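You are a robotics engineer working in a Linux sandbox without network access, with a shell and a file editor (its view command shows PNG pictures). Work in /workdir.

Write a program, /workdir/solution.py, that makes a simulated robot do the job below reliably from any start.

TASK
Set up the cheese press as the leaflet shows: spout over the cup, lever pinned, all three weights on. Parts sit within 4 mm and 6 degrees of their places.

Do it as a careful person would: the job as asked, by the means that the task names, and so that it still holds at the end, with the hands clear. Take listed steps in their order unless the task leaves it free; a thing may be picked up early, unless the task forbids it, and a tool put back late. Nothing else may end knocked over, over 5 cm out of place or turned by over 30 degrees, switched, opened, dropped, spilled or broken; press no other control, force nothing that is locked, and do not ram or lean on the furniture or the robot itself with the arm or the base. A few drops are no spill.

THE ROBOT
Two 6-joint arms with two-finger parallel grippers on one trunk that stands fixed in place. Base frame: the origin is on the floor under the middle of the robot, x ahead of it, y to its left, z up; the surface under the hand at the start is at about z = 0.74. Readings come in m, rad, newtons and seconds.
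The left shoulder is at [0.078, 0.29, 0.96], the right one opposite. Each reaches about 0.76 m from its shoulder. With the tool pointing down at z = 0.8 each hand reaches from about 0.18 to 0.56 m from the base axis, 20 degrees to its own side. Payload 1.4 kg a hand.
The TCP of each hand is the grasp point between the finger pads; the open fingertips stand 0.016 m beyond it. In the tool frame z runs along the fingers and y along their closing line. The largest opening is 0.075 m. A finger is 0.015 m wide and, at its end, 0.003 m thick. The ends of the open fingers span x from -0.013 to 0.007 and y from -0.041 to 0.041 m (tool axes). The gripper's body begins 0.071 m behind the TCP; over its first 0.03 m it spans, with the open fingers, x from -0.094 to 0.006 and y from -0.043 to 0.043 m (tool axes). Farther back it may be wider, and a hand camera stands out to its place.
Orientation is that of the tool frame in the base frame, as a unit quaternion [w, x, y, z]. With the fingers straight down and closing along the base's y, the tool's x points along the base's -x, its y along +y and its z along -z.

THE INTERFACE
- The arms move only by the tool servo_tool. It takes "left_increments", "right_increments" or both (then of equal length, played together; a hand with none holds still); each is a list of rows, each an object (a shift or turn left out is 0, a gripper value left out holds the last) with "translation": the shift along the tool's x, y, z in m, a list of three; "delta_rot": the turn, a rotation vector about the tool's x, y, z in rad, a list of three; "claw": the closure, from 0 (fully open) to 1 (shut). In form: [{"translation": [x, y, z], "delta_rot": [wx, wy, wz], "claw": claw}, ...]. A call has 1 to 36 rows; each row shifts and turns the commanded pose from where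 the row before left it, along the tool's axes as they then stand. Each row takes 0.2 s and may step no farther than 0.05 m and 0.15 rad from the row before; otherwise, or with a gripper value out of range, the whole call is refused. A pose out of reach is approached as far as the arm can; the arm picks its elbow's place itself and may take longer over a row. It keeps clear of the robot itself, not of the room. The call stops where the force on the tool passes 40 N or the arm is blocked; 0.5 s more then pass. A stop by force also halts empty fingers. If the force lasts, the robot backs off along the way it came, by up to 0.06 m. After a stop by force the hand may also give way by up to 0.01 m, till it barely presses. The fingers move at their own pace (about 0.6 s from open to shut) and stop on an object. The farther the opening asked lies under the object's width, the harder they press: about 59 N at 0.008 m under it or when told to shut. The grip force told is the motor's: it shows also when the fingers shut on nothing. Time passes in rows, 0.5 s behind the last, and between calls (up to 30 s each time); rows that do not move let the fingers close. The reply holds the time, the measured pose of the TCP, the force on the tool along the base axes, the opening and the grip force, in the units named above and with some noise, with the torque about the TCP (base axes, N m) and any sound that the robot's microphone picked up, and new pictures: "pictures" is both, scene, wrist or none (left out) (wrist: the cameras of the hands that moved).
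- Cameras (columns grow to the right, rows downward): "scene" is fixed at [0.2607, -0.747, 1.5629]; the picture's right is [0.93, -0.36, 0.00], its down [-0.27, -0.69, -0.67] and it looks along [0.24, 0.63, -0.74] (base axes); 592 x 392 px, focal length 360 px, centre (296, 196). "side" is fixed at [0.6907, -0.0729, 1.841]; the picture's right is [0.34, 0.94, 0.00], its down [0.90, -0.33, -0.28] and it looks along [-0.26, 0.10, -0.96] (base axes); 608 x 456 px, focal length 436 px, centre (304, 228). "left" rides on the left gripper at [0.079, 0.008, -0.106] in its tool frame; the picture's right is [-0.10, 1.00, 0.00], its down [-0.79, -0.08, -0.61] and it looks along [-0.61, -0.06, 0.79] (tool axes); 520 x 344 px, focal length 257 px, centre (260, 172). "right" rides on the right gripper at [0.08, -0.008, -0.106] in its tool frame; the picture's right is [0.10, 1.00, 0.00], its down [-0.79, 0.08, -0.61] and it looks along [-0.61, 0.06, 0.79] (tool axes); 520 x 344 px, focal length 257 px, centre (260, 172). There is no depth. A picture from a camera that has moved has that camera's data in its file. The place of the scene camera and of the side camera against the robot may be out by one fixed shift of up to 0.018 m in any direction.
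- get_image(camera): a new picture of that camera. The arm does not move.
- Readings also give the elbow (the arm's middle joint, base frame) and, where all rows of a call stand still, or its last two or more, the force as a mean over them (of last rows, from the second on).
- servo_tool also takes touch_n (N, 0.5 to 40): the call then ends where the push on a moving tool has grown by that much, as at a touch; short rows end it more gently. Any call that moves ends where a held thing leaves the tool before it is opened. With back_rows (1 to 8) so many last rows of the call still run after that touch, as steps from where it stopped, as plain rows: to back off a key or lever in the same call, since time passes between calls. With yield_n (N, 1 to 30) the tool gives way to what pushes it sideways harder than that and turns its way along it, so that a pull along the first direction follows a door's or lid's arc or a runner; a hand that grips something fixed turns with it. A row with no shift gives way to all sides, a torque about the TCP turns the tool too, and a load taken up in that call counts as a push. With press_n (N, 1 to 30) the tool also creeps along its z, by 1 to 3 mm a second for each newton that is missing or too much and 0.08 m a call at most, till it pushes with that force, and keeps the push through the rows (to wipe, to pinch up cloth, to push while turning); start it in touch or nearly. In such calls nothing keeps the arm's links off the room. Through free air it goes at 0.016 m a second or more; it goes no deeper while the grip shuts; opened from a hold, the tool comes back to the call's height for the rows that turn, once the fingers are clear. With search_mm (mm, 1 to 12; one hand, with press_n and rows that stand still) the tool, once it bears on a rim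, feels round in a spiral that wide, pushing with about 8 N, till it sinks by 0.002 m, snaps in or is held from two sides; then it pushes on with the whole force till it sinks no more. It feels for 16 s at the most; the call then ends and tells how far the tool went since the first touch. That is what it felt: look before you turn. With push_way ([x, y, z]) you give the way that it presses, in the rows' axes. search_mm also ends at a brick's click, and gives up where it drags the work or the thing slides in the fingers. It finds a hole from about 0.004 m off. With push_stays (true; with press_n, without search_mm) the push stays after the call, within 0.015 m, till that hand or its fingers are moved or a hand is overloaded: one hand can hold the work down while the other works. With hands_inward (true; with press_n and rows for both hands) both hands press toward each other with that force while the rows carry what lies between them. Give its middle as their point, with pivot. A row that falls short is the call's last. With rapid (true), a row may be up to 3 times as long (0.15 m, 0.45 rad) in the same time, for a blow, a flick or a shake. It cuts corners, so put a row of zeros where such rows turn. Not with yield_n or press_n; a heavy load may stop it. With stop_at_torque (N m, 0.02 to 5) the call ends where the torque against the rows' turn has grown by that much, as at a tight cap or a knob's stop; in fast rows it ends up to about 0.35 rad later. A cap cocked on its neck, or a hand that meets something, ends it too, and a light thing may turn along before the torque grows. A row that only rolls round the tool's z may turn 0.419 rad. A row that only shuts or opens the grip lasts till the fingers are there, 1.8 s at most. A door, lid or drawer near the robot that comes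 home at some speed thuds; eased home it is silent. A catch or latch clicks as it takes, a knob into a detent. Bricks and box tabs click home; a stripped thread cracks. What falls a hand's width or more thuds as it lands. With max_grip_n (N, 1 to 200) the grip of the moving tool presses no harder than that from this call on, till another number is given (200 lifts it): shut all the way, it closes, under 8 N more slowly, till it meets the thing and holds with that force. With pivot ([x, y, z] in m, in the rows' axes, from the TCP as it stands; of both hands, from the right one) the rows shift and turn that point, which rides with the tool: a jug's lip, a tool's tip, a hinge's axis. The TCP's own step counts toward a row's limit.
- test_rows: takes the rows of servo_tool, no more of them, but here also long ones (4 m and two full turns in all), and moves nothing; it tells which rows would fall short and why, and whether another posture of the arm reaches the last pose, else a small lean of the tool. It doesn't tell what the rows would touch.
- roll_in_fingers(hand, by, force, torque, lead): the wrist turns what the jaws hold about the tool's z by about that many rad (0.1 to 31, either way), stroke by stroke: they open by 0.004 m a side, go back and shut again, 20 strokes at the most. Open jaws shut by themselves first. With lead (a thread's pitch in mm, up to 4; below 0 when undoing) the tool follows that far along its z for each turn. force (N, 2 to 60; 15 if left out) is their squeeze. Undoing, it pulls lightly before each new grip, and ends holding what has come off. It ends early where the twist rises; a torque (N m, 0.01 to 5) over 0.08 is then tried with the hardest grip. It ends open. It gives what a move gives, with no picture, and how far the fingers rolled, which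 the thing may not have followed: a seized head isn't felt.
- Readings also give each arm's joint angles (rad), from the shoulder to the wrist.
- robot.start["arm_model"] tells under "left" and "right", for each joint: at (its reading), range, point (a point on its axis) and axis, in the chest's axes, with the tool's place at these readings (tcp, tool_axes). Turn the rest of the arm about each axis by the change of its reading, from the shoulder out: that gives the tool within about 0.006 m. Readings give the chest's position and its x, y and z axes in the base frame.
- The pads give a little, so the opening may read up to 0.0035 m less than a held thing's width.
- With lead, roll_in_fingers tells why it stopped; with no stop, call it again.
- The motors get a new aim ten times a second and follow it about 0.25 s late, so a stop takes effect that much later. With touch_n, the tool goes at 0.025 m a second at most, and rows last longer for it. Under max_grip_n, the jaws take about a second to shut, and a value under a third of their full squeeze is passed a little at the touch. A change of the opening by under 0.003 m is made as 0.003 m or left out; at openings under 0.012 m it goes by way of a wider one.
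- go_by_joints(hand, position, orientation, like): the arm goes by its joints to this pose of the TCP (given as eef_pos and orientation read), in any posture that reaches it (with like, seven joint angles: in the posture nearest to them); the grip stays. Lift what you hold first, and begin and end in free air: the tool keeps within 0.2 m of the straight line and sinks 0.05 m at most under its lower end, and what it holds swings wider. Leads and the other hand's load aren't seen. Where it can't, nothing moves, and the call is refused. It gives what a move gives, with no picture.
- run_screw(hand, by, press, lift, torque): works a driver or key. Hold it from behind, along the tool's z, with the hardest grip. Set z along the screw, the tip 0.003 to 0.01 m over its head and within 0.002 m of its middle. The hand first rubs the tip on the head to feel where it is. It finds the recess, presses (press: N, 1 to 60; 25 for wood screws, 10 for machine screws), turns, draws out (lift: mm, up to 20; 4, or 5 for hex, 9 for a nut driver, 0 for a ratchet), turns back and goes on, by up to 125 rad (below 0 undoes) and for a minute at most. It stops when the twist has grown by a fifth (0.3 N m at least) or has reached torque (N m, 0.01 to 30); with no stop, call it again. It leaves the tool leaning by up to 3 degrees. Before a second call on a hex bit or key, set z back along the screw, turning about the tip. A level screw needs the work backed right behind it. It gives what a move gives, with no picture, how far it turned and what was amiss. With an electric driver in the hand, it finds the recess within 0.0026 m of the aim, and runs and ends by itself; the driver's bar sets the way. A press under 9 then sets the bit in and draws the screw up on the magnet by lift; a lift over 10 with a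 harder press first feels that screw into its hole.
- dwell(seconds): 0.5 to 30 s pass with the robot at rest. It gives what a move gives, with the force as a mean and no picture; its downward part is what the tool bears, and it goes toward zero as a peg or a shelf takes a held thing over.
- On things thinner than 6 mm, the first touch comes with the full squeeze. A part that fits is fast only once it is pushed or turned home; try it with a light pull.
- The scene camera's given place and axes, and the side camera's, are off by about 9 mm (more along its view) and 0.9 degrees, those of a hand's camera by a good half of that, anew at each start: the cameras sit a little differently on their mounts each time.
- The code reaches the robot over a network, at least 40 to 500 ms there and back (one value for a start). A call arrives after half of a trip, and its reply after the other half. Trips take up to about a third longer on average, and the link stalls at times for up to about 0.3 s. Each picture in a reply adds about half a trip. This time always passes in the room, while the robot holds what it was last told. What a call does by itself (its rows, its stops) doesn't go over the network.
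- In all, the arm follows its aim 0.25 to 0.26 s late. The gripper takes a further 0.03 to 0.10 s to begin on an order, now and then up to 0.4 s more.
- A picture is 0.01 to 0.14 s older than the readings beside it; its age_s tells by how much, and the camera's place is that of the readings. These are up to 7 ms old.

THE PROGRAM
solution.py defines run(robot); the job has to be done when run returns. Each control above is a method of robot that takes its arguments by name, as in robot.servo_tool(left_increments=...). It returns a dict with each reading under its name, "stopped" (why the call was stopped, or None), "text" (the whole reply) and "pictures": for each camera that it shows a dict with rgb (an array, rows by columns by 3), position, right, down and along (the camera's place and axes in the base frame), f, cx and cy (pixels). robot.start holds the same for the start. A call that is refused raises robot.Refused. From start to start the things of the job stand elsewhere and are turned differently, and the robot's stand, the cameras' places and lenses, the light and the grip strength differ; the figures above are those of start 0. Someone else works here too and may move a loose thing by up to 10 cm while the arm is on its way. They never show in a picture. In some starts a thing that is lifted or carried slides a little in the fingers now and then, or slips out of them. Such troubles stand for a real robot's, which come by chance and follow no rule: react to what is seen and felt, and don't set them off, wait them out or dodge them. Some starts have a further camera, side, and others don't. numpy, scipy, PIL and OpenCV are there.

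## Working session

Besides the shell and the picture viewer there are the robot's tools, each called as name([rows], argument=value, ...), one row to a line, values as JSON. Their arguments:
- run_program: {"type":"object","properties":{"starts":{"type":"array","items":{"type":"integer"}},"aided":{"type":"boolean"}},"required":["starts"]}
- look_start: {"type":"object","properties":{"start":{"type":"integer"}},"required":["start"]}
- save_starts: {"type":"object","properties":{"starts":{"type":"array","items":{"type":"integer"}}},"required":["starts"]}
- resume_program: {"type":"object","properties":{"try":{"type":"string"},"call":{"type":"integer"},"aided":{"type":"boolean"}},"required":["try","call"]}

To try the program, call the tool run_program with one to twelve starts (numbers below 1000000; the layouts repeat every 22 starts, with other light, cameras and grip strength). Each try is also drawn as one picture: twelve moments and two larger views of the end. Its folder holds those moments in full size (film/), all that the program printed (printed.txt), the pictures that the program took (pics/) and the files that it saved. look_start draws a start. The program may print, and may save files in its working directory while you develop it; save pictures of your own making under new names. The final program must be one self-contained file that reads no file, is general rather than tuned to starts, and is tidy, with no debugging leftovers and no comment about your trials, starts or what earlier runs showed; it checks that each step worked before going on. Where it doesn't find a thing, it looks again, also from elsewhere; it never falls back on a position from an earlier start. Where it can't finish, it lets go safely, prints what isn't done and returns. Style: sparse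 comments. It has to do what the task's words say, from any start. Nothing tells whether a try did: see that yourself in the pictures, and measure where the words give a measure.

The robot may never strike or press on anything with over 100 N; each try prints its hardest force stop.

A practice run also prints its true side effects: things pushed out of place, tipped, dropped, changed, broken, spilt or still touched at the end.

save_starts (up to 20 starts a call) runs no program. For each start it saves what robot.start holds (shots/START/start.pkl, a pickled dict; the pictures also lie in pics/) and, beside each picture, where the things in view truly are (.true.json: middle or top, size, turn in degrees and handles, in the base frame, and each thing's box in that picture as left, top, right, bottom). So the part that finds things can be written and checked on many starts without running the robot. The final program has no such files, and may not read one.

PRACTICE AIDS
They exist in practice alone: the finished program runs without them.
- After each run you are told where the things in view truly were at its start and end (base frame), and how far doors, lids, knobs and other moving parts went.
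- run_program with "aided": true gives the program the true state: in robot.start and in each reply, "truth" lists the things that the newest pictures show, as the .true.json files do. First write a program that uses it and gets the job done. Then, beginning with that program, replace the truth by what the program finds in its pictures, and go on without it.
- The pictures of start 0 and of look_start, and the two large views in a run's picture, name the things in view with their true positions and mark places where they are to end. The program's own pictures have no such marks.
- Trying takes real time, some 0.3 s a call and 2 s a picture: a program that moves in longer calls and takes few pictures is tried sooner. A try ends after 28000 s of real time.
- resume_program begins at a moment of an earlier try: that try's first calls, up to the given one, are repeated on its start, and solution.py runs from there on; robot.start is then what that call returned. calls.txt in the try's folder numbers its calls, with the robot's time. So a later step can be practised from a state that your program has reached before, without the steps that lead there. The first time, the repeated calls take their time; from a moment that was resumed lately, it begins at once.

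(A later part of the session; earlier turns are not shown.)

View /workdir/v/a.png

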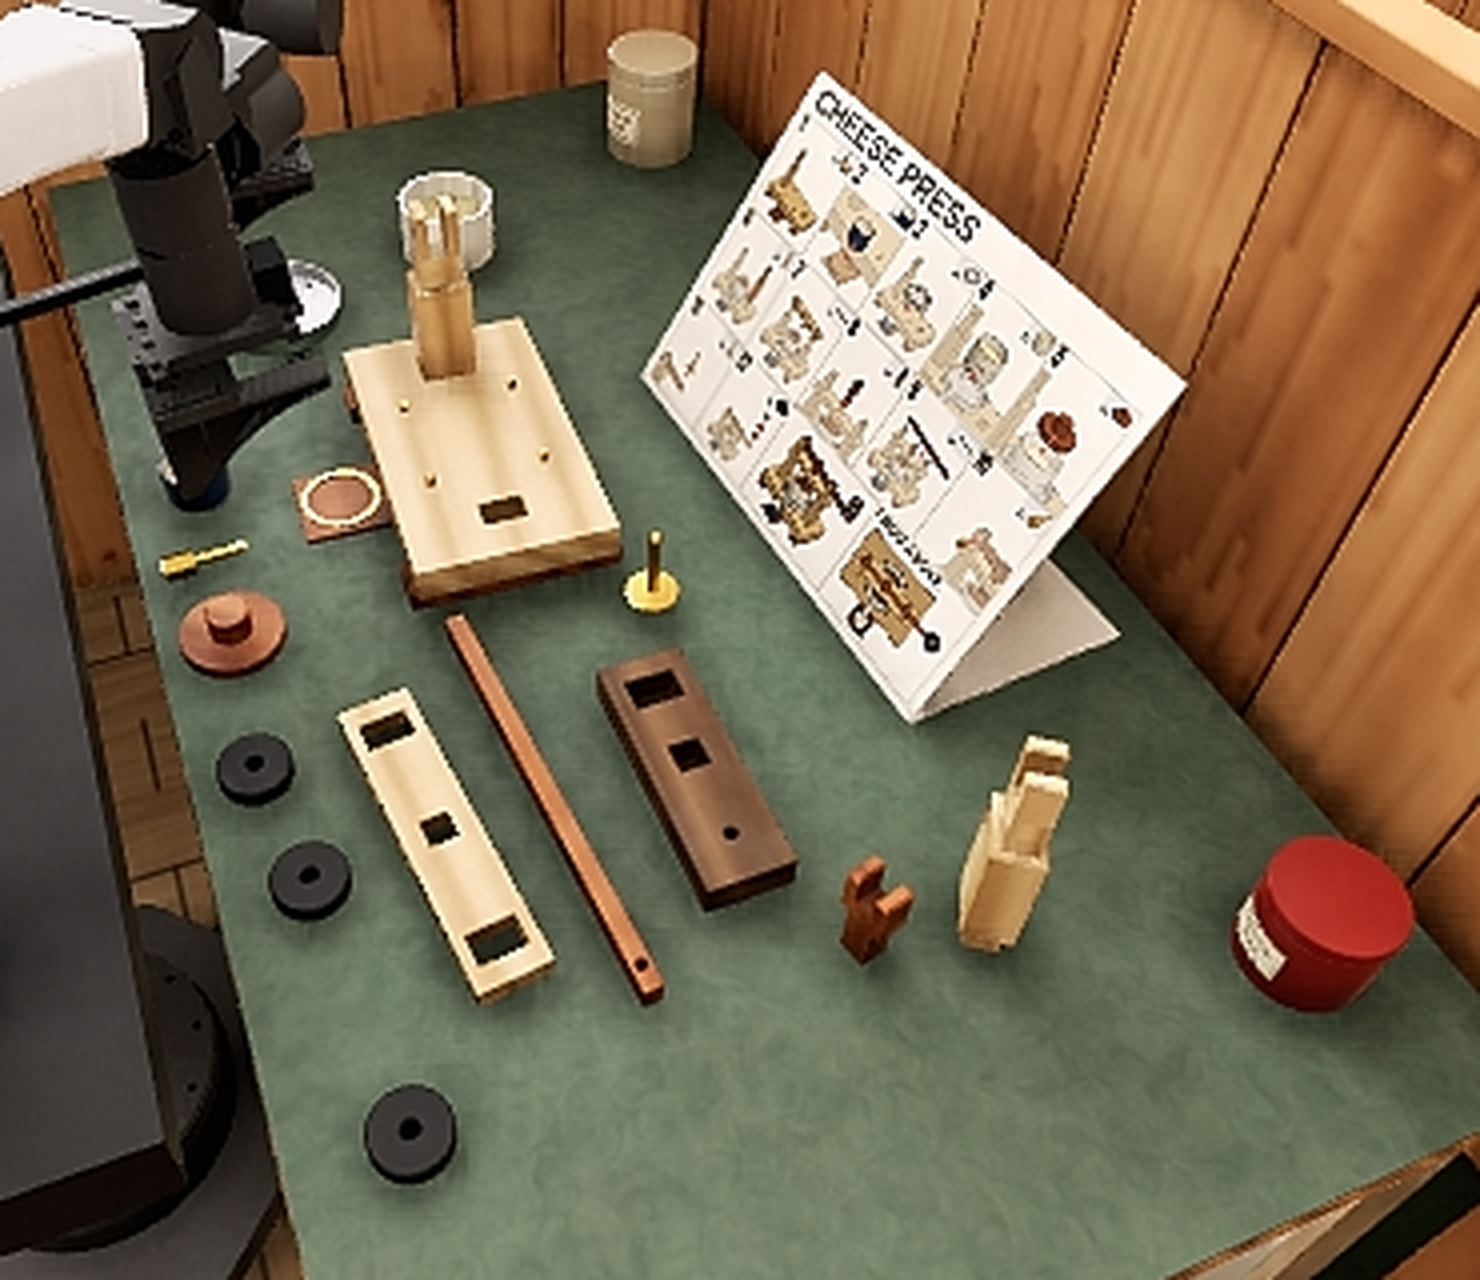

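View /workdir/v/b.png

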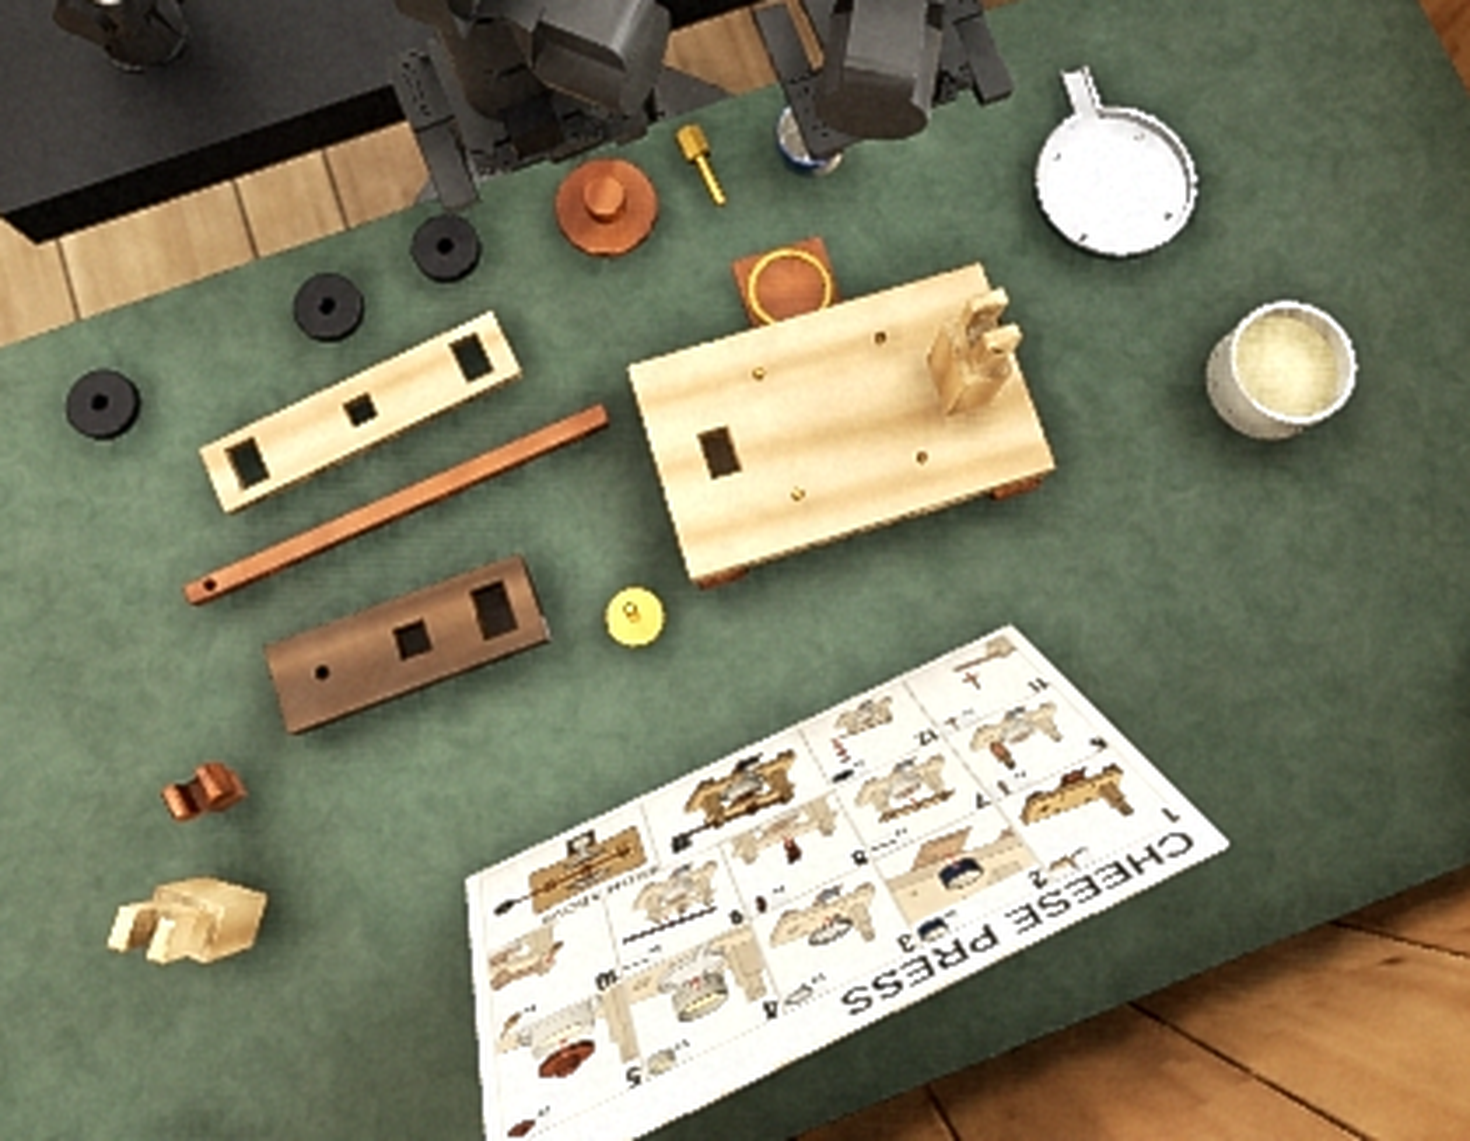

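```bash
cd /workdir; python3 -c "
from PIL import Image, ImageDraw
for k in range(2):
    M=Image.new('RGB',(592*3,392*4))
    for i in range(10):
        s=k*10+i
        im=Image.open(f'shots/{s}/pics/000_scene.png').convert('RGB'); ImageDraw.Draw(im).text((5,5),str(s)+' '+str(im.size),fill=(255,255,0))
        M.paste(im,((i%3)*592,(i//3)*392))
    M.save(f'v/m{k}.png')
"
python3 - <<'E'
import json,pickle,glob
for s in range(20):
    d=pickle.load(open(f'/workdir/shots/{s}/start.pkl','rb'))
    T={}
    for f in glob.glob(f'/workdir/shots/{s}/pics/*.true.json'):
        for t in json.load(open(f))['things']:
            T[(t['name'],tuple(t['centre']))]=t
    print('==',s,list(d['pictures']),d['chest position'],d['left_eef_pos'],d['right_eef_pos'])
    for k in sorted(T):
        t=T[k]; print('   ',t['name'],t['centre'],t['size'],t['yaw'],t['tilt'],t['foot_top_z'])
E
```

```text
== 0 ['scene', 'right', 'left', 'side'] [-0.0, -0.0003, 0.9599] [0.2998, 0.1453, 0.985] [0.2597, -0.0797, 0.9842]
    cheese press base [0.456, 0.08, 0.844] [0.27, 0.233, 0.208] -93.0 0 [0.74, 0.948]
    cross bar [0.355, -0.249, 0.749] [0.236, 0.052, 0.018] -84.0 0 [0.74, 0.758]
    curd mold [0.565, 0.394, 0.77] [0.088, 0.088, 0.06] -19.0 0 [0.74, 0.8]
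    drip pan [0.362, 0.351, 0.75] [0.12, 0.16, 0.02] -96.0 0 [0.74, 0.76]
    follower [0.263, -0.025, 0.757] [0.078, 0.076, 0.034] -35.0 0 [0.74, 0.774]
    guide post [0.659, -0.431, 0.831] [0.034, 0.046, 0.182] -35.0 0 [0.74, 0.922]
    iron weight [0.252, -0.152, 0.748] [0.052, 0.052, 0.016] -16.0 0 [0.74, 0.755]
    iron weight [0.267, -0.25, 0.748] [0.052, 0.052, 0.016] -92.0 0 [0.74, 0.755]
    iron weight [0.281, -0.43, 0.748] [0.052, 0.052, 0.016] -65.0 0 [0.74, 0.755]
    pivot pin [0.259, 0.057, 0.749] [0.021, 0.066, 0.018] -86.0 0 [0.74, 0.758]
    plunger [0.581, -0.417, 0.78] [0.022, 0.034, 0.08] 13.0 0 [0.74, 0.82]
    press lever [0.431, -0.242, 0.75] [0.326, 0.014, 0.02] -86.0 0 [0.74, 0.76]
    weight spindle [0.568, -0.108, 0.78] [0.04, 0.039, 0.08] 150.0 0 [0.74, 0.82]
    whey cup [0.269, 0.141, 0.757] [0.054, 0.054, 0.034] 34.0 0 [0.74, 0.774]
== 1 ['scene', 'right', 'left', 'side'] [-0.0001, 0.0001, 0.96] [0.3389, 0.2049, 0.9844] [0.2881, -0.4235, 0.9828]
    cheese press base [0.533, 0.123, 0.844] [0.27, 0.233, 0.208] -86.0 0 [0.74, 0.948]
    cross bar [0.413, -0.184, 0.749] [0.236, 0.052, 0.018] -90.0 0 [0.74, 0.758]
    curd mold [0.515, 0.338, 0.77] [0.088, 0.088, 0.06] 10.0 0 [0.74, 0.8]
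    drip pan [0.362, 0.412, 0.75] [0.12, 0.16, 0.02] 162.0 0 [0.74, 0.76]
    follower [0.319, 0.055, 0.757] [0.078, 0.076, 0.034] 102.0 0 [0.74, 0.774]
    guide post [0.662, -0.091, 0.831] [0.034, 0.046, 0.182] -5.0 0 [0.74, 0.922]
    iron weight [0.305, -0.417, 0.748] [0.052, 0.052, 0.016] 84.0 0 [0.74, 0.755]
    iron weight [0.313, -0.216, 0.748] [0.052, 0.052, 0.016] 26.0 0 [0.74, 0.755]
    iron weight [0.68, -0.241, 0.748] [0.052, 0.052, 0.016] 10.0 0 [0.74, 0.755]
    pivot pin [0.531, 0.437, 0.749] [0.021, 0.066, 0.018] -59.0 0 [0.74, 0.758]
    plunger [0.308, -0.302, 0.78] [0.022, 0.034, 0.08] -169.0 0 [0.74, 0.82]
    press lever [0.491, -0.217, 0.75] [0.326, 0.014, 0.02] -86.0 0 [0.74, 0.76]
    weight spindle [0.392, -0.374, 0.78] [0.04, 0.039, 0.08] 156.0 0 [0.74, 0.82]
    whey cup [0.333, 0.263, 0.757] [0.054, 0.054, 0.034] -60.0 0 [0.74, 0.774]
== 2 ['scene', 'right', 'left', 'side'] [0.0, -0.0, 0.96] [0.2818, 0.4343, 0.9868] [0.3303, -0.2144, 0.9843]
    cheese press base [0.574, 0.016, 0.844] [0.27, 0.233, 0.208] -91.0 0 [0.74, 0.948]
    cross bar [0.467, -0.324, 0.749] [0.236, 0.052, 0.018] 99.0 0 [0.74, 0.758]
    curd mold [0.568, 0.238, 0.77] [0.088, 0.088, 0.06] 179.0 0 [0.74, 0.8]
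    drip pan [0.413, 0.308, 0.75] [0.12, 0.16, 0.02] -80.0 0 [0.74, 0.76]
    follower [0.382, -0.109, 0.757] [0.078, 0.076, 0.034] 16.0 0 [0.74, 0.774]
    guide post [0.626, -0.17, 0.831] [0.034, 0.046, 0.182] -78.0 0 [0.74, 0.922]
    iron weight [0.365, -0.274, 0.748] [0.052, 0.052, 0.016] -40.0 0 [0.74, 0.755]
    iron weight [0.375, -0.536, 0.748] [0.052, 0.052, 0.016] 99.0 0 [0.74, 0.755]
    iron weight [0.497, -0.54, 0.748] [0.052, 0.052, 0.016] 95.0 0 [0.74, 0.755]
    pivot pin [0.373, 0.146, 0.749] [0.021, 0.066, 0.018] -159.0 0 [0.74, 0.758]
    plunger [0.743, -0.345, 0.78] [0.022, 0.034, 0.08] 108.0 0 [0.74, 0.82]
    press lever [0.558, -0.309, 0.75] [0.326, 0.014, 0.02] -88.0 0 [0.74, 0.76]
    weight spindle [0.618, -0.247, 0.79] [0.04, 0.039, 0.08] -13.0 0 [0.75, 0.83]
    whey cup [0.708, 0.315, 0.757] [0.054, 0.054, 0.034] 113.0 0 [0.74, 0.774]
== 3 ['scene', 'right', 'left', 'side'] [0.0002, 0.0001, 0.9601] [0.2808, 0.1843, 1.0224] [0.2839, -0.4319, 0.982]
    cheese press base [0.494, 0.16, 0.844] [0.27, 0.233, 0.208] -90.0 0 [0.74, 0.948]
    cross bar [0.41, -0.253, 0.749] [0.236, 0.052, 0.018] 104.0 0 [0.74, 0.758]
    curd mold [0.593, 0.442, 0.77] [0.088, 0.088, 0.06] -89.0 0 [0.74, 0.8]
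    drip pan [0.42, 0.449, 0.75] [0.12, 0.16, 0.02] 159.0 0 [0.74, 0.76]
    follower [0.305, 0.013, 0.757] [0.078, 0.076, 0.034] 44.0 0 [0.74, 0.774]
    guide post [0.656, 0.059, 0.831] [0.034, 0.046, 0.182] -109.0 0 [0.74, 0.922]
    iron weight [0.29, -0.349, 0.748] [0.052, 0.052, 0.016] 84.0 0 [0.74, 0.755]
    iron weight [0.307, 0.182, 0.748] [0.052, 0.052, 0.016] 96.0 0 [0.74, 0.755]
    iron weight [0.558, -0.364, 0.748] [0.052, 0.052, 0.016] 70.0 0 [0.74, 0.755]
    pivot pin [0.397, 0.225, 0.749] [0.021, 0.066, 0.018] -107.0 0 [0.74, 0.758]
    plunger [0.59, -0.032, 0.78] [0.022, 0.034, 0.08] -86.0 0 [0.74, 0.82]
    press lever [0.49, -0.182, 0.75] [0.326, 0.014, 0.02] -90.0 0 [0.74, 0.76]
    weight spindle [0.688, -0.246, 0.78] [0.04, 0.039, 0.08] -78.0 0 [0.74, 0.82]
    whey cup [0.305, 0.264, 0.757] [0.054, 0.054, 0.034] -96.0 0 [0.74, 0.774]
== 4 ['scene', 'right', 'left', 'side'] [-0.0001, 0.0, 0.9601] [0.2596, 0.1038, 1.0261] [0.2535, -0.0986, 1.0205]
    cheese press base [0.494, 0.06, 0.844] [0.27, 0.233, 0.208] -90.0 0 [0.74, 0.948]
    cross bar [0.434, -0.289, 0.749] [0.236, 0.052, 0.018] 89.0 0 [0.74, 0.758]
    curd mold [0.463, 0.286, 0.77] [0.088, 0.088, 0.06] 108.0 0 [0.74, 0.8]
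    drip pan [0.32, 0.298, 0.75] [0.12, 0.16, 0.02] 2.0 0 [0.74, 0.76]
    follower [0.335, -0.007, 0.757] [0.078, 0.076, 0.034] -105.0 0 [0.74, 0.774]
    guide post [0.682, 0.037, 0.831] [0.034, 0.046, 0.182] -74.0 0 [0.74, 0.922]
    iron weight [0.327, -0.165, 0.748] [0.052, 0.052, 0.016] -131.0 0 [0.74, 0.755]
    iron weight [0.329, -0.489, 0.748] [0.052, 0.052, 0.016] 66.0 0 [0.74, 0.755]
    iron weight [0.343, -0.272, 0.748] [0.052, 0.052, 0.016] 136.0 0 [0.74, 0.755]
    pivot pin [0.45, 0.448, 0.749] [0.021, 0.066, 0.018] 54.0 0 [0.74, 0.758]
    plunger [0.633, -0.421, 0.78] [0.022, 0.034, 0.08] -51.0 0 [0.74, 0.82]
    press lever [0.52, -0.277, 0.75] [0.326, 0.014, 0.02] -90.0 0 [0.74, 0.76]
    weight spindle [0.681, -0.331, 0.754] [0.04, 0.039, 0.08] -84.0 105 [0.718, 0.789]
    whey cup [0.317, 0.127, 0.757] [0.054, 0.054, 0.034] 168.0 0 [0.74, 0.774]
== 5 ['scene', 'right', 'left', 'side'] [-0.0001, -0.0001, 0.9598] [0.2945, 0.409, 0.9823] [0.3214, -0.2288, 0.9846]
    cheese press base [0.46, -0.02, 0.844] [0.27, 0.233, 0.208] -93.0 0 [0.74, 0.948]
    cross bar [0.377, -0.379, 0.749] [0.236, 0.052, 0.018] -96.0 0 [0.74, 0.758]
    curd mold [0.577, 0.266, 0.77] [0.088, 0.088, 0.06] -70.0 0 [0.74, 0.8]
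    drip pan [0.35, 0.277, 0.75] [0.12, 0.16, 0.02] -154.0 0 [0.74, 0.76]
    follower [0.274, -0.135, 0.757] [0.078, 0.076, 0.034] 103.0 0 [0.74, 0.774]
    guide post [0.519, -0.533, 0.831] [0.034, 0.046, 0.182] -108.0 0 [0.74, 0.922]
    iron weight [0.261, -0.305, 0.748] [0.052, 0.052, 0.016] -103.0 0 [0.74, 0.755]
    iron weight [0.28, -0.419, 0.748] [0.052, 0.052, 0.016] 113.0 0 [0.74, 0.755]
    iron weight [0.303, -0.557, 0.748] [0.052, 0.052, 0.016] 45.0 0 [0.74, 0.755]
    pivot pin [0.221, 0.094, 0.749] [0.021, 0.066, 0.018] 2.0 0 [0.74, 0.758]
    plunger [0.614, 0.034, 0.78] [0.022, 0.034, 0.08] 167.0 0 [0.74, 0.82]
    press lever [0.453, -0.362, 0.75] [0.326, 0.014, 0.02] -85.0 0 [0.74, 0.76]
    weight spindle [0.601, -0.228, 0.78] [0.04, 0.039, 0.08] 77.0 0 [0.74, 0.82]
    whey cup [0.289, 0.08, 0.757] [0.054, 0.054, 0.034] -78.0 0 [0.74, 0.774]
== 6 ['scene', 'right', 'left', 'side'] [0.0001, 0.0001, 0.96] [0.3066, 0.1351, 0.9846] [0.2718, -0.452, 0.9823]
    cheese press base [0.542, 0.053, 0.844] [0.27, 0.233, 0.208] -89.0 0 [0.74, 0.948]
    cross bar [0.477, -0.297, 0.749] [0.236, 0.052, 0.018] -90.0 0 [0.74, 0.758]
    curd mold [0.663, 0.382, 0.77] [0.088, 0.088, 0.06] 55.0 0 [0.74, 0.8]
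    drip pan [0.484, 0.474, 0.75] [0.12, 0.16, 0.02] 96.0 0 [0.74, 0.76]
    follower [0.356, -0.038, 0.757] [0.078, 0.076, 0.034] -24.0 0 [0.74, 0.774]
    guide post [0.71, 0.014, 0.831] [0.034, 0.046, 0.182] 11.0 0 [0.74, 0.922]
    iron weight [0.381, -0.142, 0.748] [0.052, 0.052, 0.016] 52.0 0 [0.74, 0.755]
    iron weight [0.39, -0.457, 0.748] [0.052, 0.052, 0.016] 47.0 0 [0.74, 0.755]
    iron weight [0.536, -0.129, 0.748] [0.052, 0.052, 0.016] 178.0 0 [0.74, 0.755]
    pivot pin [0.344, 0.109, 0.749] [0.021, 0.066, 0.018] 102.0 0 [0.74, 0.758]
    plunger [0.619, -0.376, 0.78] [0.022, 0.034, 0.08] -120.0 0 [0.74, 0.82]
    press lever [0.567, -0.353, 0.75] [0.326, 0.014, 0.02] -92.0 0 [0.74, 0.76]
    weight spindle [0.666, -0.451, 0.78] [0.04, 0.039, 0.08] -160.0 0 [0.74, 0.82]
    whey cup [0.373, 0.258, 0.757] [0.054, 0.054, 0.034] 64.0 0 [0.74, 0.774]
== 7 ['scene', 'right', 'left', 'side'] [-0.0001, -0.0, 0.9599] [0.3063, 0.1316, 0.9845] [0.27, -0.4522, 0.9824]
    cheese press base [0.515, 0.125, 0.844] [0.27, 0.233, 0.208] -90.0 0 [0.74, 0.948]
    cross bar [0.415, -0.23, 0.749] [0.236, 0.052, 0.018] -90.0 0 [0.74, 0.758]
    curd mold [0.618, 0.423, 0.77] [0.088, 0.088, 0.06] -24.0 0 [0.74, 0.8]
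    drip pan [0.403, 0.428, 0.75] [0.12, 0.16, 0.02] 136.0 0 [0.74, 0.76]
    follower [0.337, 0.01, 0.757] [0.078, 0.076, 0.034] -70.0 0 [0.74, 0.774]
    guide post [0.681, -0.35, 0.831] [0.034, 0.046, 0.182] -131.0 0 [0.74, 0.922]
    iron weight [0.315, -0.299, 0.748] [0.052, 0.052, 0.016] -31.0 0 [0.74, 0.755]
    iron weight [0.34, -0.112, 0.748] [0.052, 0.052, 0.016] -102.0 0 [0.74, 0.755]
    iron weight [0.346, -0.444, 0.748] [0.052, 0.052, 0.016] 168.0 0 [0.74, 0.755]
    pivot pin [0.334, 0.121, 0.749] [0.021, 0.066, 0.018] -95.0 0 [0.74, 0.758]
    plunger [0.511, -0.07, 0.78] [0.022, 0.034, 0.08] 85.0 0 [0.74, 0.82]
    press lever [0.518, -0.302, 0.75] [0.326, 0.014, 0.02] 89.0 0 [0.74, 0.76]
    weight spindle [0.68, -0.275, 0.754] [0.04, 0.039, 0.08] 72.0 105 [0.717, 0.791]
    whey cup [0.35, 0.233, 0.757] [0.054, 0.054, 0.034] -83.0 0 [0.74, 0.774]
== 8 ['scene', 'right', 'left', 'side'] [-0.0001, -0.0001, 0.96] [0.3326, 0.2122, 0.9846] [0.2839, -0.4283, 0.9828]
    cheese press base [0.468, 0.126, 0.844] [0.27, 0.233, 0.208] -89.0 0 [0.74, 0.948]
    cross bar [0.323, -0.221, 0.749] [0.236, 0.052, 0.018] -94.0 0 [0.74, 0.758]
    curd mold [0.68, 0.322, 0.77] [0.088, 0.088, 0.06] 38.0 0 [0.74, 0.8]
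    drip pan [0.299, 0.423, 0.75] [0.12, 0.16, 0.02] 52.0 0 [0.74, 0.76]
    follower [0.243, 0.026, 0.757] [0.078, 0.076, 0.034] -77.0 0 [0.74, 0.774]
    guide post [0.441, -0.378, 0.831] [0.034, 0.046, 0.182] 158.0 0 [0.74, 0.922]
    iron weight [0.211, -0.305, 0.748] [0.052, 0.052, 0.016] 179.0 0 [0.74, 0.755]
    iron weight [0.23, -0.174, 0.748] [0.052, 0.052, 0.016] -80.0 0 [0.74, 0.755]
    iron weight [0.303, -0.46, 0.748] [0.052, 0.052, 0.016] -142.0 0 [0.74, 0.755]
    pivot pin [0.534, 0.356, 0.749] [0.021, 0.066, 0.018] -161.0 0 [0.74, 0.758]
    plunger [0.566, -0.19, 0.78] [0.022, 0.034, 0.08] 168.0 0 [0.74, 0.82]
    press lever [0.392, -0.214, 0.75] [0.326, 0.014, 0.02] -91.0 0 [0.74, 0.76]
    weight spindle [0.57, -0.12, 0.78] [0.04, 0.039, 0.08] -116.0 0 [0.74, 0.82]
    whey cup [0.233, 0.223, 0.757] [0.054, 0.054, 0.034] -107.0 0 [0.74, 0.774]
== 9 ['scene', 'right', 'left', 'side'] [-0.0, -0.0001, 0.9601] [0.3192, 0.228, 0.9835] [0.2803, -0.4358, 1.0217]
    cheese press base [0.483, 0.096, 0.844] [0.27, 0.233, 0.208] -79.0 0 [0.74, 0.948]
    cross bar [0.367, -0.269, 0.749] [0.236, 0.052, 0.018] -91.0 0 [0.74, 0.758]
    curd mold [0.72, 0.334, 0.77] [0.088, 0.088, 0.06] 22.0 0 [0.74, 0.8]
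    drip pan [0.373, 0.443, 0.75] [0.12, 0.16, 0.02] -143.0 0 [0.74, 0.76]
    follower [0.257, -0.061, 0.757] [0.078, 0.076, 0.034] 24.0 0 [0.74, 0.774]
    guide post [0.362, -0.112, 0.831] [0.034, 0.046, 0.182] 77.0 0 [0.74, 0.922]
    iron weight [0.289, -0.228, 0.748] [0.052, 0.052, 0.016] 57.0 0 [0.74, 0.755]
    iron weight [0.364, -0.458, 0.748] [0.052, 0.052, 0.016] 165.0 0 [0.74, 0.755]
    iron weight [0.506, -0.124, 0.748] [0.052, 0.052, 0.016] -160.0 0 [0.74, 0.755]
    pivot pin [0.523, 0.331, 0.749] [0.021, 0.066, 0.018] 4.0 0 [0.74, 0.758]
    plunger [0.268, -0.15, 0.78] [0.022, 0.034, 0.08] 171.0 0 [0.74, 0.82]
    press lever [0.44, -0.265, 0.75] [0.326, 0.014, 0.02] -91.0 0 [0.74, 0.76]
    weight spindle [0.625, -0.216, 0.754] [0.04, 0.039, 0.08] -42.0 105 [0.721, 0.787]
    whey cup [0.261, 0.123, 0.757] [0.054, 0.054, 0.034] 152.0 0 [0.74, 0.774]
== 10 ['scene', 'right', 'left', 'side'] [-0.0001, -0.0, 0.9602] [0.3311, 0.2169, 0.9846] [0.2798, -0.4363, 0.9846]
    cheese press base [0.528, 0.14, 0.844] [0.27, 0.233, 0.208] -96.0 0 [0.74, 0.948]
    cross bar [0.437, -0.162, 0.749] [0.236, 0.052, 0.018] 93.0 0 [0.74, 0.758]
    curd mold [0.64, 0.432, 0.77] [0.088, 0.088, 0.06] 128.0 0 [0.74, 0.8]
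    drip pan [0.456, 0.47, 0.75] [0.12, 0.16, 0.02] -18.0 0 [0.74, 0.76]
    follower [0.337, -0.01, 0.757] [0.078, 0.076, 0.034] -87.0 0 [0.74, 0.774]
    guide post [0.647, -0.087, 0.831] [0.034, 0.046, 0.182] -134.0 0 [0.74, 0.922]
    iron weight [0.325, -0.289, 0.748] [0.052, 0.052, 0.016] -114.0 0 [0.74, 0.755]
    iron weight [0.337, -0.123, 0.748] [0.052, 0.052, 0.016] 50.0 0 [0.74, 0.755]
    iron weight [0.584, -0.389, 0.748] [0.052, 0.052, 0.016] -115.0 0 [0.74, 0.755]
    pivot pin [0.323, 0.09, 0.749] [0.021, 0.066, 0.018] 68.0 0 [0.74, 0.758]
    plunger [0.362, -0.39, 0.78] [0.022, 0.034, 0.08] -31.0 0 [0.74, 0.82]
    press lever [0.523, -0.236, 0.75] [0.326, 0.014, 0.02] -90.0 0 [0.74, 0.76]
    weight spindle [0.735, -0.277, 0.78] [0.04, 0.039, 0.08] 153.0 0 [0.74, 0.82]
    whey cup [0.323, 0.23, 0.757] [0.054, 0.054, 0.034] -84.0 0 [0.74, 0.774]
== 11 ['scene', 'right', 'left', 'side'] [-0.0001, 0.0001, 0.9598] [0.2863, 0.1709, 1.0231] [0.2678, -0.4544, 1.0038]
    cheese press base [0.51, 0.056, 0.844] [0.27, 0.233, 0.208] -88.0 0 [0.74, 0.948]
    cross bar [0.417, -0.403, 0.749] [0.236, 0.052, 0.018] 94.0 0 [0.74, 0.758]
    curd mold [0.58, 0.382, 0.77] [0.088, 0.088, 0.06] -78.0 0 [0.74, 0.8]
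    drip pan [0.407, 0.429, 0.75] [0.12, 0.16, 0.02] -25.0 0 [0.74, 0.76]
    follower [0.314, -0.07, 0.757] [0.078, 0.076, 0.034] -91.0 0 [0.74, 0.774]
    guide post [0.553, -0.134, 0.831] [0.034, 0.046, 0.182] 159.0 0 [0.74, 0.922]
    iron weight [0.311, -0.271, 0.748] [0.052, 0.052, 0.016] -77.0 0 [0.74, 0.755]
    iron weight [0.312, -0.376, 0.748] [0.052, 0.052, 0.016] 162.0 0 [0.74, 0.755]
    iron weight [0.353, -0.178, 0.748] [0.052, 0.052, 0.016] 17.0 0 [0.74, 0.755]
    pivot pin [0.494, 0.257, 0.749] [0.021, 0.066, 0.018] 172.0 0 [0.74, 0.758]
    plunger [0.44, -0.194, 0.78] [0.022, 0.034, 0.08] -130.0 0 [0.74, 0.82]
    press lever [0.495, -0.264, 0.75] [0.326, 0.014, 0.02] -93.0 0 [0.74, 0.76]
    weight spindle [0.799, -0.27, 0.78] [0.04, 0.039, 0.08] 72.0 0 [0.74, 0.82]
    whey cup [0.333, 0.171, 0.757] [0.054, 0.054, 0.034] -97.0 0 [0.74, 0.774]
== 12 ['scene', 'right', 'left', 'side'] [-0.0, 0.0001, 0.96] [0.3348, 0.2095, 0.9849] [0.271, -0.4495, 0.9826]
    cheese press base [0.553, 0.128, 0.844] [0.27, 0.233, 0.208] -95.0 0 [0.74, 0.948]
    cross bar [0.398, -0.21, 0.749] [0.236, 0.052, 0.018] 82.0 0 [0.74, 0.758]
    curd mold [0.505, 0.398, 0.77] [0.088, 0.088, 0.06] 125.0 0 [0.74, 0.8]
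    drip pan [0.317, 0.376, 0.75] [0.12, 0.16, 0.02] -179.0 0 [0.74, 0.76]
    follower [0.36, 0.047, 0.757] [0.078, 0.076, 0.034] 2.0 0 [0.74, 0.774]
    guide post [0.568, -0.063, 0.831] [0.034, 0.046, 0.182] -4.0 0 [0.74, 0.922]
    iron weight [0.314, -0.179, 0.748] [0.052, 0.052, 0.016] -1.0 0 [0.74, 0.755]
    iron weight [0.342, -0.417, 0.748] [0.052, 0.052, 0.016] 54.0 0 [0.74, 0.755]
    iron weight [0.631, -0.406, 0.748] [0.052, 0.052, 0.016] -57.0 0 [0.74, 0.755]
    pivot pin [0.318, 0.143, 0.749] [0.021, 0.066, 0.018] -34.0 0 [0.74, 0.758]
    plunger [0.651, -0.128, 0.78] [0.022, 0.034, 0.08] -141.0 0 [0.74, 0.82]
    press lever [0.496, -0.24, 0.75] [0.326, 0.014, 0.02] -95.0 0 [0.74, 0.76]
    weight spindle [0.642, -0.277, 0.78] [0.04, 0.039, 0.08] -55.0 0 [0.74, 0.82]
    whey cup [0.368, 0.245, 0.757] [0.054, 0.054, 0.034] 172.0 0 [0.74, 0.774]
== 13 ['scene', 'right', 'left', 'side'] [0.0, 0.0, 0.9601] [0.277, 0.4427, 1.0052] [0.2462, -0.4822, 0.9833]
    cheese press base [0.605, -0.01, 0.844] [0.27, 0.233, 0.208] -90.0 0 [0.74, 0.948]
    cross bar [0.53, -0.306, 0.749] [0.236, 0.052, 0.018] -90.0 0 [0.74, 0.758]
    curd mold [0.718, 0.38, 0.77] [0.088, 0.088, 0.06] 125.0 0 [0.74, 0.8]
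    drip pan [0.492, 0.368, 0.75] [0.12, 0.16, 0.02] 158.0 0 [0.74, 0.76]
    follower [0.413, -0.177, 0.757] [0.078, 0.076, 0.034] -150.0 0 [0.74, 0.774]
    guide post [0.686, -0.452, 0.831] [0.034, 0.046, 0.182] 61.0 0 [0.74, 0.922]
    iron weight [0.396, -0.364, 0.748] [0.052, 0.052, 0.016] -84.0 0 [0.74, 0.755]
    iron weight [0.435, 0.114, 0.748] [0.052, 0.052, 0.016] -35.0 0 [0.74, 0.755]
    iron weight [0.447, -0.5, 0.748] [0.052, 0.052, 0.016] -146.0 0 [0.74, 0.755]
    pivot pin [0.422, -0.035, 0.749] [0.021, 0.066, 0.018] 99.0 0 [0.74, 0.758]
    plunger [0.77, -0.028, 0.78] [0.022, 0.034, 0.08] 29.0 0 [0.74, 0.82]
    press lever [0.585, -0.369, 0.75] [0.326, 0.014, 0.02] -92.0 0 [0.74, 0.76]
    weight spindle [0.756, -0.223, 0.78] [0.04, 0.039, 0.08] 85.0 0 [0.74, 0.82]
    whey cup [0.573, 0.202, 0.757] [0.054, 0.054, 0.034] -26.0 0 [0.74, 0.774]
== 14 ['scene', 'right', 'left', 'side'] [-0.0, 0.0001, 0.9597] [0.2647, 0.0704, 0.9854] [0.3403, -0.2966, 0.9846]
    cheese press base [0.503, -0.029, 0.844] [0.27, 0.233, 0.208] -93.0 0 [0.74, 0.948]
    cross bar [0.439, -0.396, 0.749] [0.236, 0.052, 0.018] -90.0 0 [0.74, 0.758]
    curd mold [0.677, 0.227, 0.77] [0.088, 0.088, 0.06] 44.0 0 [0.74, 0.8]
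    drip pan [0.498, 0.253, 0.75] [0.12, 0.16, 0.02] -27.0 0 [0.74, 0.76]
    follower [0.327, -0.163, 0.757] [0.078, 0.076, 0.034] -101.0 0 [0.74, 0.774]
    guide post [0.551, -0.222, 0.831] [0.034, 0.046, 0.182] 170.0 0 [0.74, 0.922]
    iron weight [0.306, -0.288, 0.748] [0.052, 0.052, 0.016] -85.0 0 [0.74, 0.755]
    iron weight [0.324, -0.403, 0.748] [0.052, 0.052, 0.016] -33.0 0 [0.74, 0.755]
    iron weight [0.393, -0.581, 0.748] [0.052, 0.052, 0.016] 61.0 0 [0.74, 0.755]
    pivot pin [0.321, -0.042, 0.749] [0.021, 0.066, 0.018] -4.0 0 [0.74, 0.758]
    plunger [0.665, -0.443, 0.78] [0.022, 0.034, 0.08] 164.0 0 [0.74, 0.82]
    press lever [0.494, -0.372, 0.75] [0.326, 0.014, 0.02] -92.0 0 [0.74, 0.76]
    weight spindle [0.651, -0.22, 0.78] [0.04, 0.039, 0.08] 81.0 0 [0.74, 0.82]
    whey cup [0.319, 0.102, 0.757] [0.054, 0.054, 0.034] 65.0 0 [0.74, 0.774]
== 15 ['scene', 'right', 'left', 'side'] [-0.0002, -0.0, 0.96] [0.2729, 0.195, 1.0314] [0.2627, -0.0747, 0.985]
    cheese press base [0.559, 0.139, 0.844] [0.27, 0.233, 0.208] -88.0 0 [0.74, 0.948]
    cross bar [0.434, -0.298, 0.749] [0.236, 0.052, 0.018] -101.0 0 [0.74, 0.758]
    curd mold [0.688, 0.356, 0.77] [0.088, 0.088, 0.06] -18.0 0 [0.74, 0.8]
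    drip pan [0.495, 0.552, 0.75] [0.12, 0.16, 0.02] 132.0 0 [0.74, 0.76]
    follower [0.363, 0.109, 0.757] [0.078, 0.076, 0.034] 117.0 0 [0.74, 0.774]
    guide post [0.743, -0.177, 0.831] [0.034, 0.046, 0.182] 39.0 0 [0.74, 0.922]
    iron weight [0.338, -0.297, 0.748] [0.052, 0.052, 0.016] -77.0 0 [0.74, 0.755]
    iron weight [0.381, -0.09, 0.748] [0.052, 0.052, 0.016] -158.0 0 [0.74, 0.755]
    iron weight [0.471, -0.121, 0.748] [0.052, 0.052, 0.016] 37.0 0 [0.74, 0.755]
    pivot pin [0.386, 0.284, 0.749] [0.021, 0.066, 0.018] 70.0 0 [0.74, 0.758]
    plunger [0.598, -0.059, 0.78] [0.022, 0.034, 0.08] 99.0 0 [0.74, 0.82]
    press lever [0.543, -0.191, 0.75] [0.326, 0.014, 0.02] -92.0 0 [0.74, 0.76]
    weight spindle [0.714, -0.038, 0.78] [0.04, 0.039, 0.08] -69.0 0 [0.74, 0.82]
    whey cup [0.421, 0.359, 0.757] [0.054, 0.054, 0.034] 5.0 0 [0.74, 0.774]
== 16 ['scene', 'right', 'left', 'side'] [-0.0002, 0.0002, 0.96] [0.315, 0.1077, 0.9846] [0.2495, -0.4764, 0.9833]
    cheese press base [0.612, 0.001, 0.844] [0.27, 0.233, 0.208] -97.0 0 [0.74, 0.948]
    cross bar [0.532, -0.42, 0.749] [0.236, 0.052, 0.018] -89.0 0 [0.74, 0.758]
    curd mold [0.698, 0.279, 0.77] [0.088, 0.088, 0.06] 0.0 0 [0.74, 0.8]
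    drip pan [0.478, 0.267, 0.75] [0.12, 0.16, 0.02] -58.0 0 [0.74, 0.76]
    follower [0.409, -0.057, 0.757] [0.078, 0.076, 0.034] 24.0 0 [0.74, 0.774]
    guide post [0.542, -0.434, 0.776] [0.034, 0.046, 0.182] -180.0 92 [0.756, 0.796]
    iron weight [0.408, -0.283, 0.748] [0.052, 0.052, 0.016] -103.0 0 [0.74, 0.755]
    iron weight [0.427, -0.376, 0.748] [0.052, 0.052, 0.016] -80.0 0 [0.74, 0.755]
    iron weight [0.451, -0.201, 0.748] [0.052, 0.052, 0.016] -169.0 0 [0.74, 0.755]
    pivot pin [0.554, 0.146, 0.749] [0.021, 0.066, 0.018] -92.0 0 [0.74, 0.758]
    plunger [0.64, -0.224, 0.78] [0.022, 0.034, 0.08] -138.0 0 [0.74, 0.82]
    press lever [0.583, -0.391, 0.75] [0.326, 0.014, 0.02] -90.0 0 [0.74, 0.76]
    weight spindle [0.453, -0.449, 0.77] [0.04, 0.039, 0.08] -54.0 46 [0.723, 0.817]
    whey cup [0.408, 0.108, 0.757] [0.054, 0.054, 0.034] -105.0 0 [0.74, 0.774]
== 17 ['scene', 'right', 'left', 'side'] [-0.0001, 0.0, 0.9598] [0.3372, 0.207, 0.9846] [0.2831, -0.4354, 1.0233]
    cheese press base [0.479, 0.087, 0.844] [0.27, 0.233, 0.208] -93.0 0 [0.74, 0.948]
    cross bar [0.421, -0.22, 0.749] [0.236, 0.052, 0.018] -98.0 0 [0.74, 0.758]
    curd mold [0.64, 0.36, 0.77] [0.088, 0.088, 0.06] -7.0 0 [0.74, 0.8]
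    drip pan [0.387, 0.391, 0.75] [0.12, 0.16, 0.02] -126.0 0 [0.74, 0.76]
    follower [0.296, 0.127, 0.757] [0.078, 0.076, 0.034] 97.0 0 [0.74, 0.774]
    guide post [0.659, 0.016, 0.831] [0.034, 0.046, 0.182] 20.0 0 [0.74, 0.922]
    iron weight [0.312, -0.364, 0.748] [0.052, 0.052, 0.016] -53.0 0 [0.74, 0.755]
    iron weight [0.317, -0.225, 0.748] [0.052, 0.052, 0.016] -70.0 0 [0.74, 0.755]
    iron weight [0.419, -0.484, 0.748] [0.052, 0.052, 0.016] 100.0 0 [0.74, 0.755]
    pivot pin [0.319, 0.262, 0.749] [0.021, 0.066, 0.018] -74.0 0 [0.74, 0.758]
    plunger [0.402, -0.37, 0.78] [0.022, 0.034, 0.08] 82.0 0 [0.74, 0.82]
    press lever [0.497, -0.233, 0.75] [0.326, 0.014, 0.02] -92.0 0 [0.74, 0.76]
    weight spindle [0.768, -0.151, 0.78] [0.04, 0.039, 0.08] -55.0 0 [0.74, 0.82]
    whey cup [0.657, 0.247, 0.757] [0.054, 0.054, 0.034] -122.0 0 [0.74, 0.774]
== 18 ['scene', 'right', 'left', 'side'] [-0.0001, 0.0001, 0.96] [0.2858, 0.1712, 0.9841] [0.2895, -0.4192, 0.9795]
    cheese press base [0.554, 0.144, 0.844] [0.27, 0.233, 0.208] -95.0 0 [0.74, 0.948]
    cross bar [0.438, -0.188, 0.749] [0.236, 0.052, 0.018] -93.0 0 [0.74, 0.758]
    curd mold [0.576, 0.494, 0.77] [0.088, 0.088, 0.06] -137.0 0 [0.74, 0.8]
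    drip pan [0.372, 0.503, 0.75] [0.12, 0.16, 0.02] -100.0 0 [0.74, 0.76]
    follower [0.359, 0.046, 0.757] [0.078, 0.076, 0.034] -105.0 0 [0.74, 0.774]
    guide post [0.445, -0.092, 0.776] [0.034, 0.046, 0.182] 0.0 92 [0.756, 0.796]
    iron weight [0.325, -0.085, 0.748] [0.052, 0.052, 0.016] -62.0 0 [0.74, 0.755]
    iron weight [0.33, -0.322, 0.748] [0.052, 0.052, 0.016] 172.0 0 [0.74, 0.755]
    iron weight [0.354, -0.163, 0.748] [0.052, 0.052, 0.016] -3.0 0 [0.74, 0.755]
    pivot pin [0.338, 0.153, 0.749] [0.021, 0.066, 0.018] 0.0 0 [0.74, 0.758]
    plunger [0.664, -0.106, 0.78] [0.022, 0.034, 0.08] 143.0 0 [0.74, 0.82]
    press lever [0.49, -0.182, 0.75] [0.326, 0.014, 0.02] -90.0 0 [0.74, 0.76]
    weight spindle [0.443, -0.367, 0.78] [0.04, 0.039, 0.08] -104.0 0 [0.74, 0.82]
    whey cup [0.356, 0.258, 0.757] [0.054, 0.054, 0.034] -65.0 0 [0.74, 0.774]
== 19 ['scene', 'right', 'left', 'side'] [-0.0001, -0.0001, 0.9601] [0.2695, 0.0474, 0.9854] [0.2239, -0.5004, 0.9832]
    cheese press base [0.444, -0.04, 0.844] [0.27, 0.233, 0.208] -90.0 0 [0.74, 0.948]
    cross bar [0.371, -0.397, 0.749] [0.236, 0.052, 0.018] -89.0 0 [0.74, 0.758]
    curd mold [0.526, 0.334, 0.77] [0.088, 0.088, 0.06] 116.0 0 [0.74, 0.8]
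    drip pan [0.334, 0.294, 0.75] [0.12, 0.16, 0.02] 171.0 0 [0.74, 0.76]
    follower [0.244, -0.105, 0.757] [0.078, 0.076, 0.034] -151.0 0 [0.74, 0.774]
    guide post [0.529, -0.219, 0.831] [0.034, 0.046, 0.182] -45.0 0 [0.74, 0.922]
    iron weight [0.28, -0.355, 0.748] [0.052, 0.052, 0.016] 92.0 0 [0.74, 0.755]
    iron weight [0.284, -0.244, 0.748] [0.052, 0.052, 0.016] -97.0 0 [0.74, 0.755]
    iron weight [0.338, -0.58, 0.748] [0.052, 0.052, 0.016] 120.0 0 [0.74, 0.755]
    pivot pin [0.426, 0.152, 0.749] [0.021, 0.066, 0.018] 95.0 0 [0.74, 0.758]
    plunger [0.583, -0.368, 0.78] [0.022, 0.034, 0.08] -39.0 0 [0.74, 0.82]
    press lever [0.426, -0.362, 0.75] [0.326, 0.014, 0.02] -90.0 0 [0.74, 0.76]
    weight spindle [0.642, -0.529, 0.78] [0.04, 0.039, 0.08] 103.0 0 [0.74, 0.82]
    whey cup [0.274, 0.053, 0.757] [0.054, 0.054, 0.034] -58.0 0 [0.74, 0.774]
```

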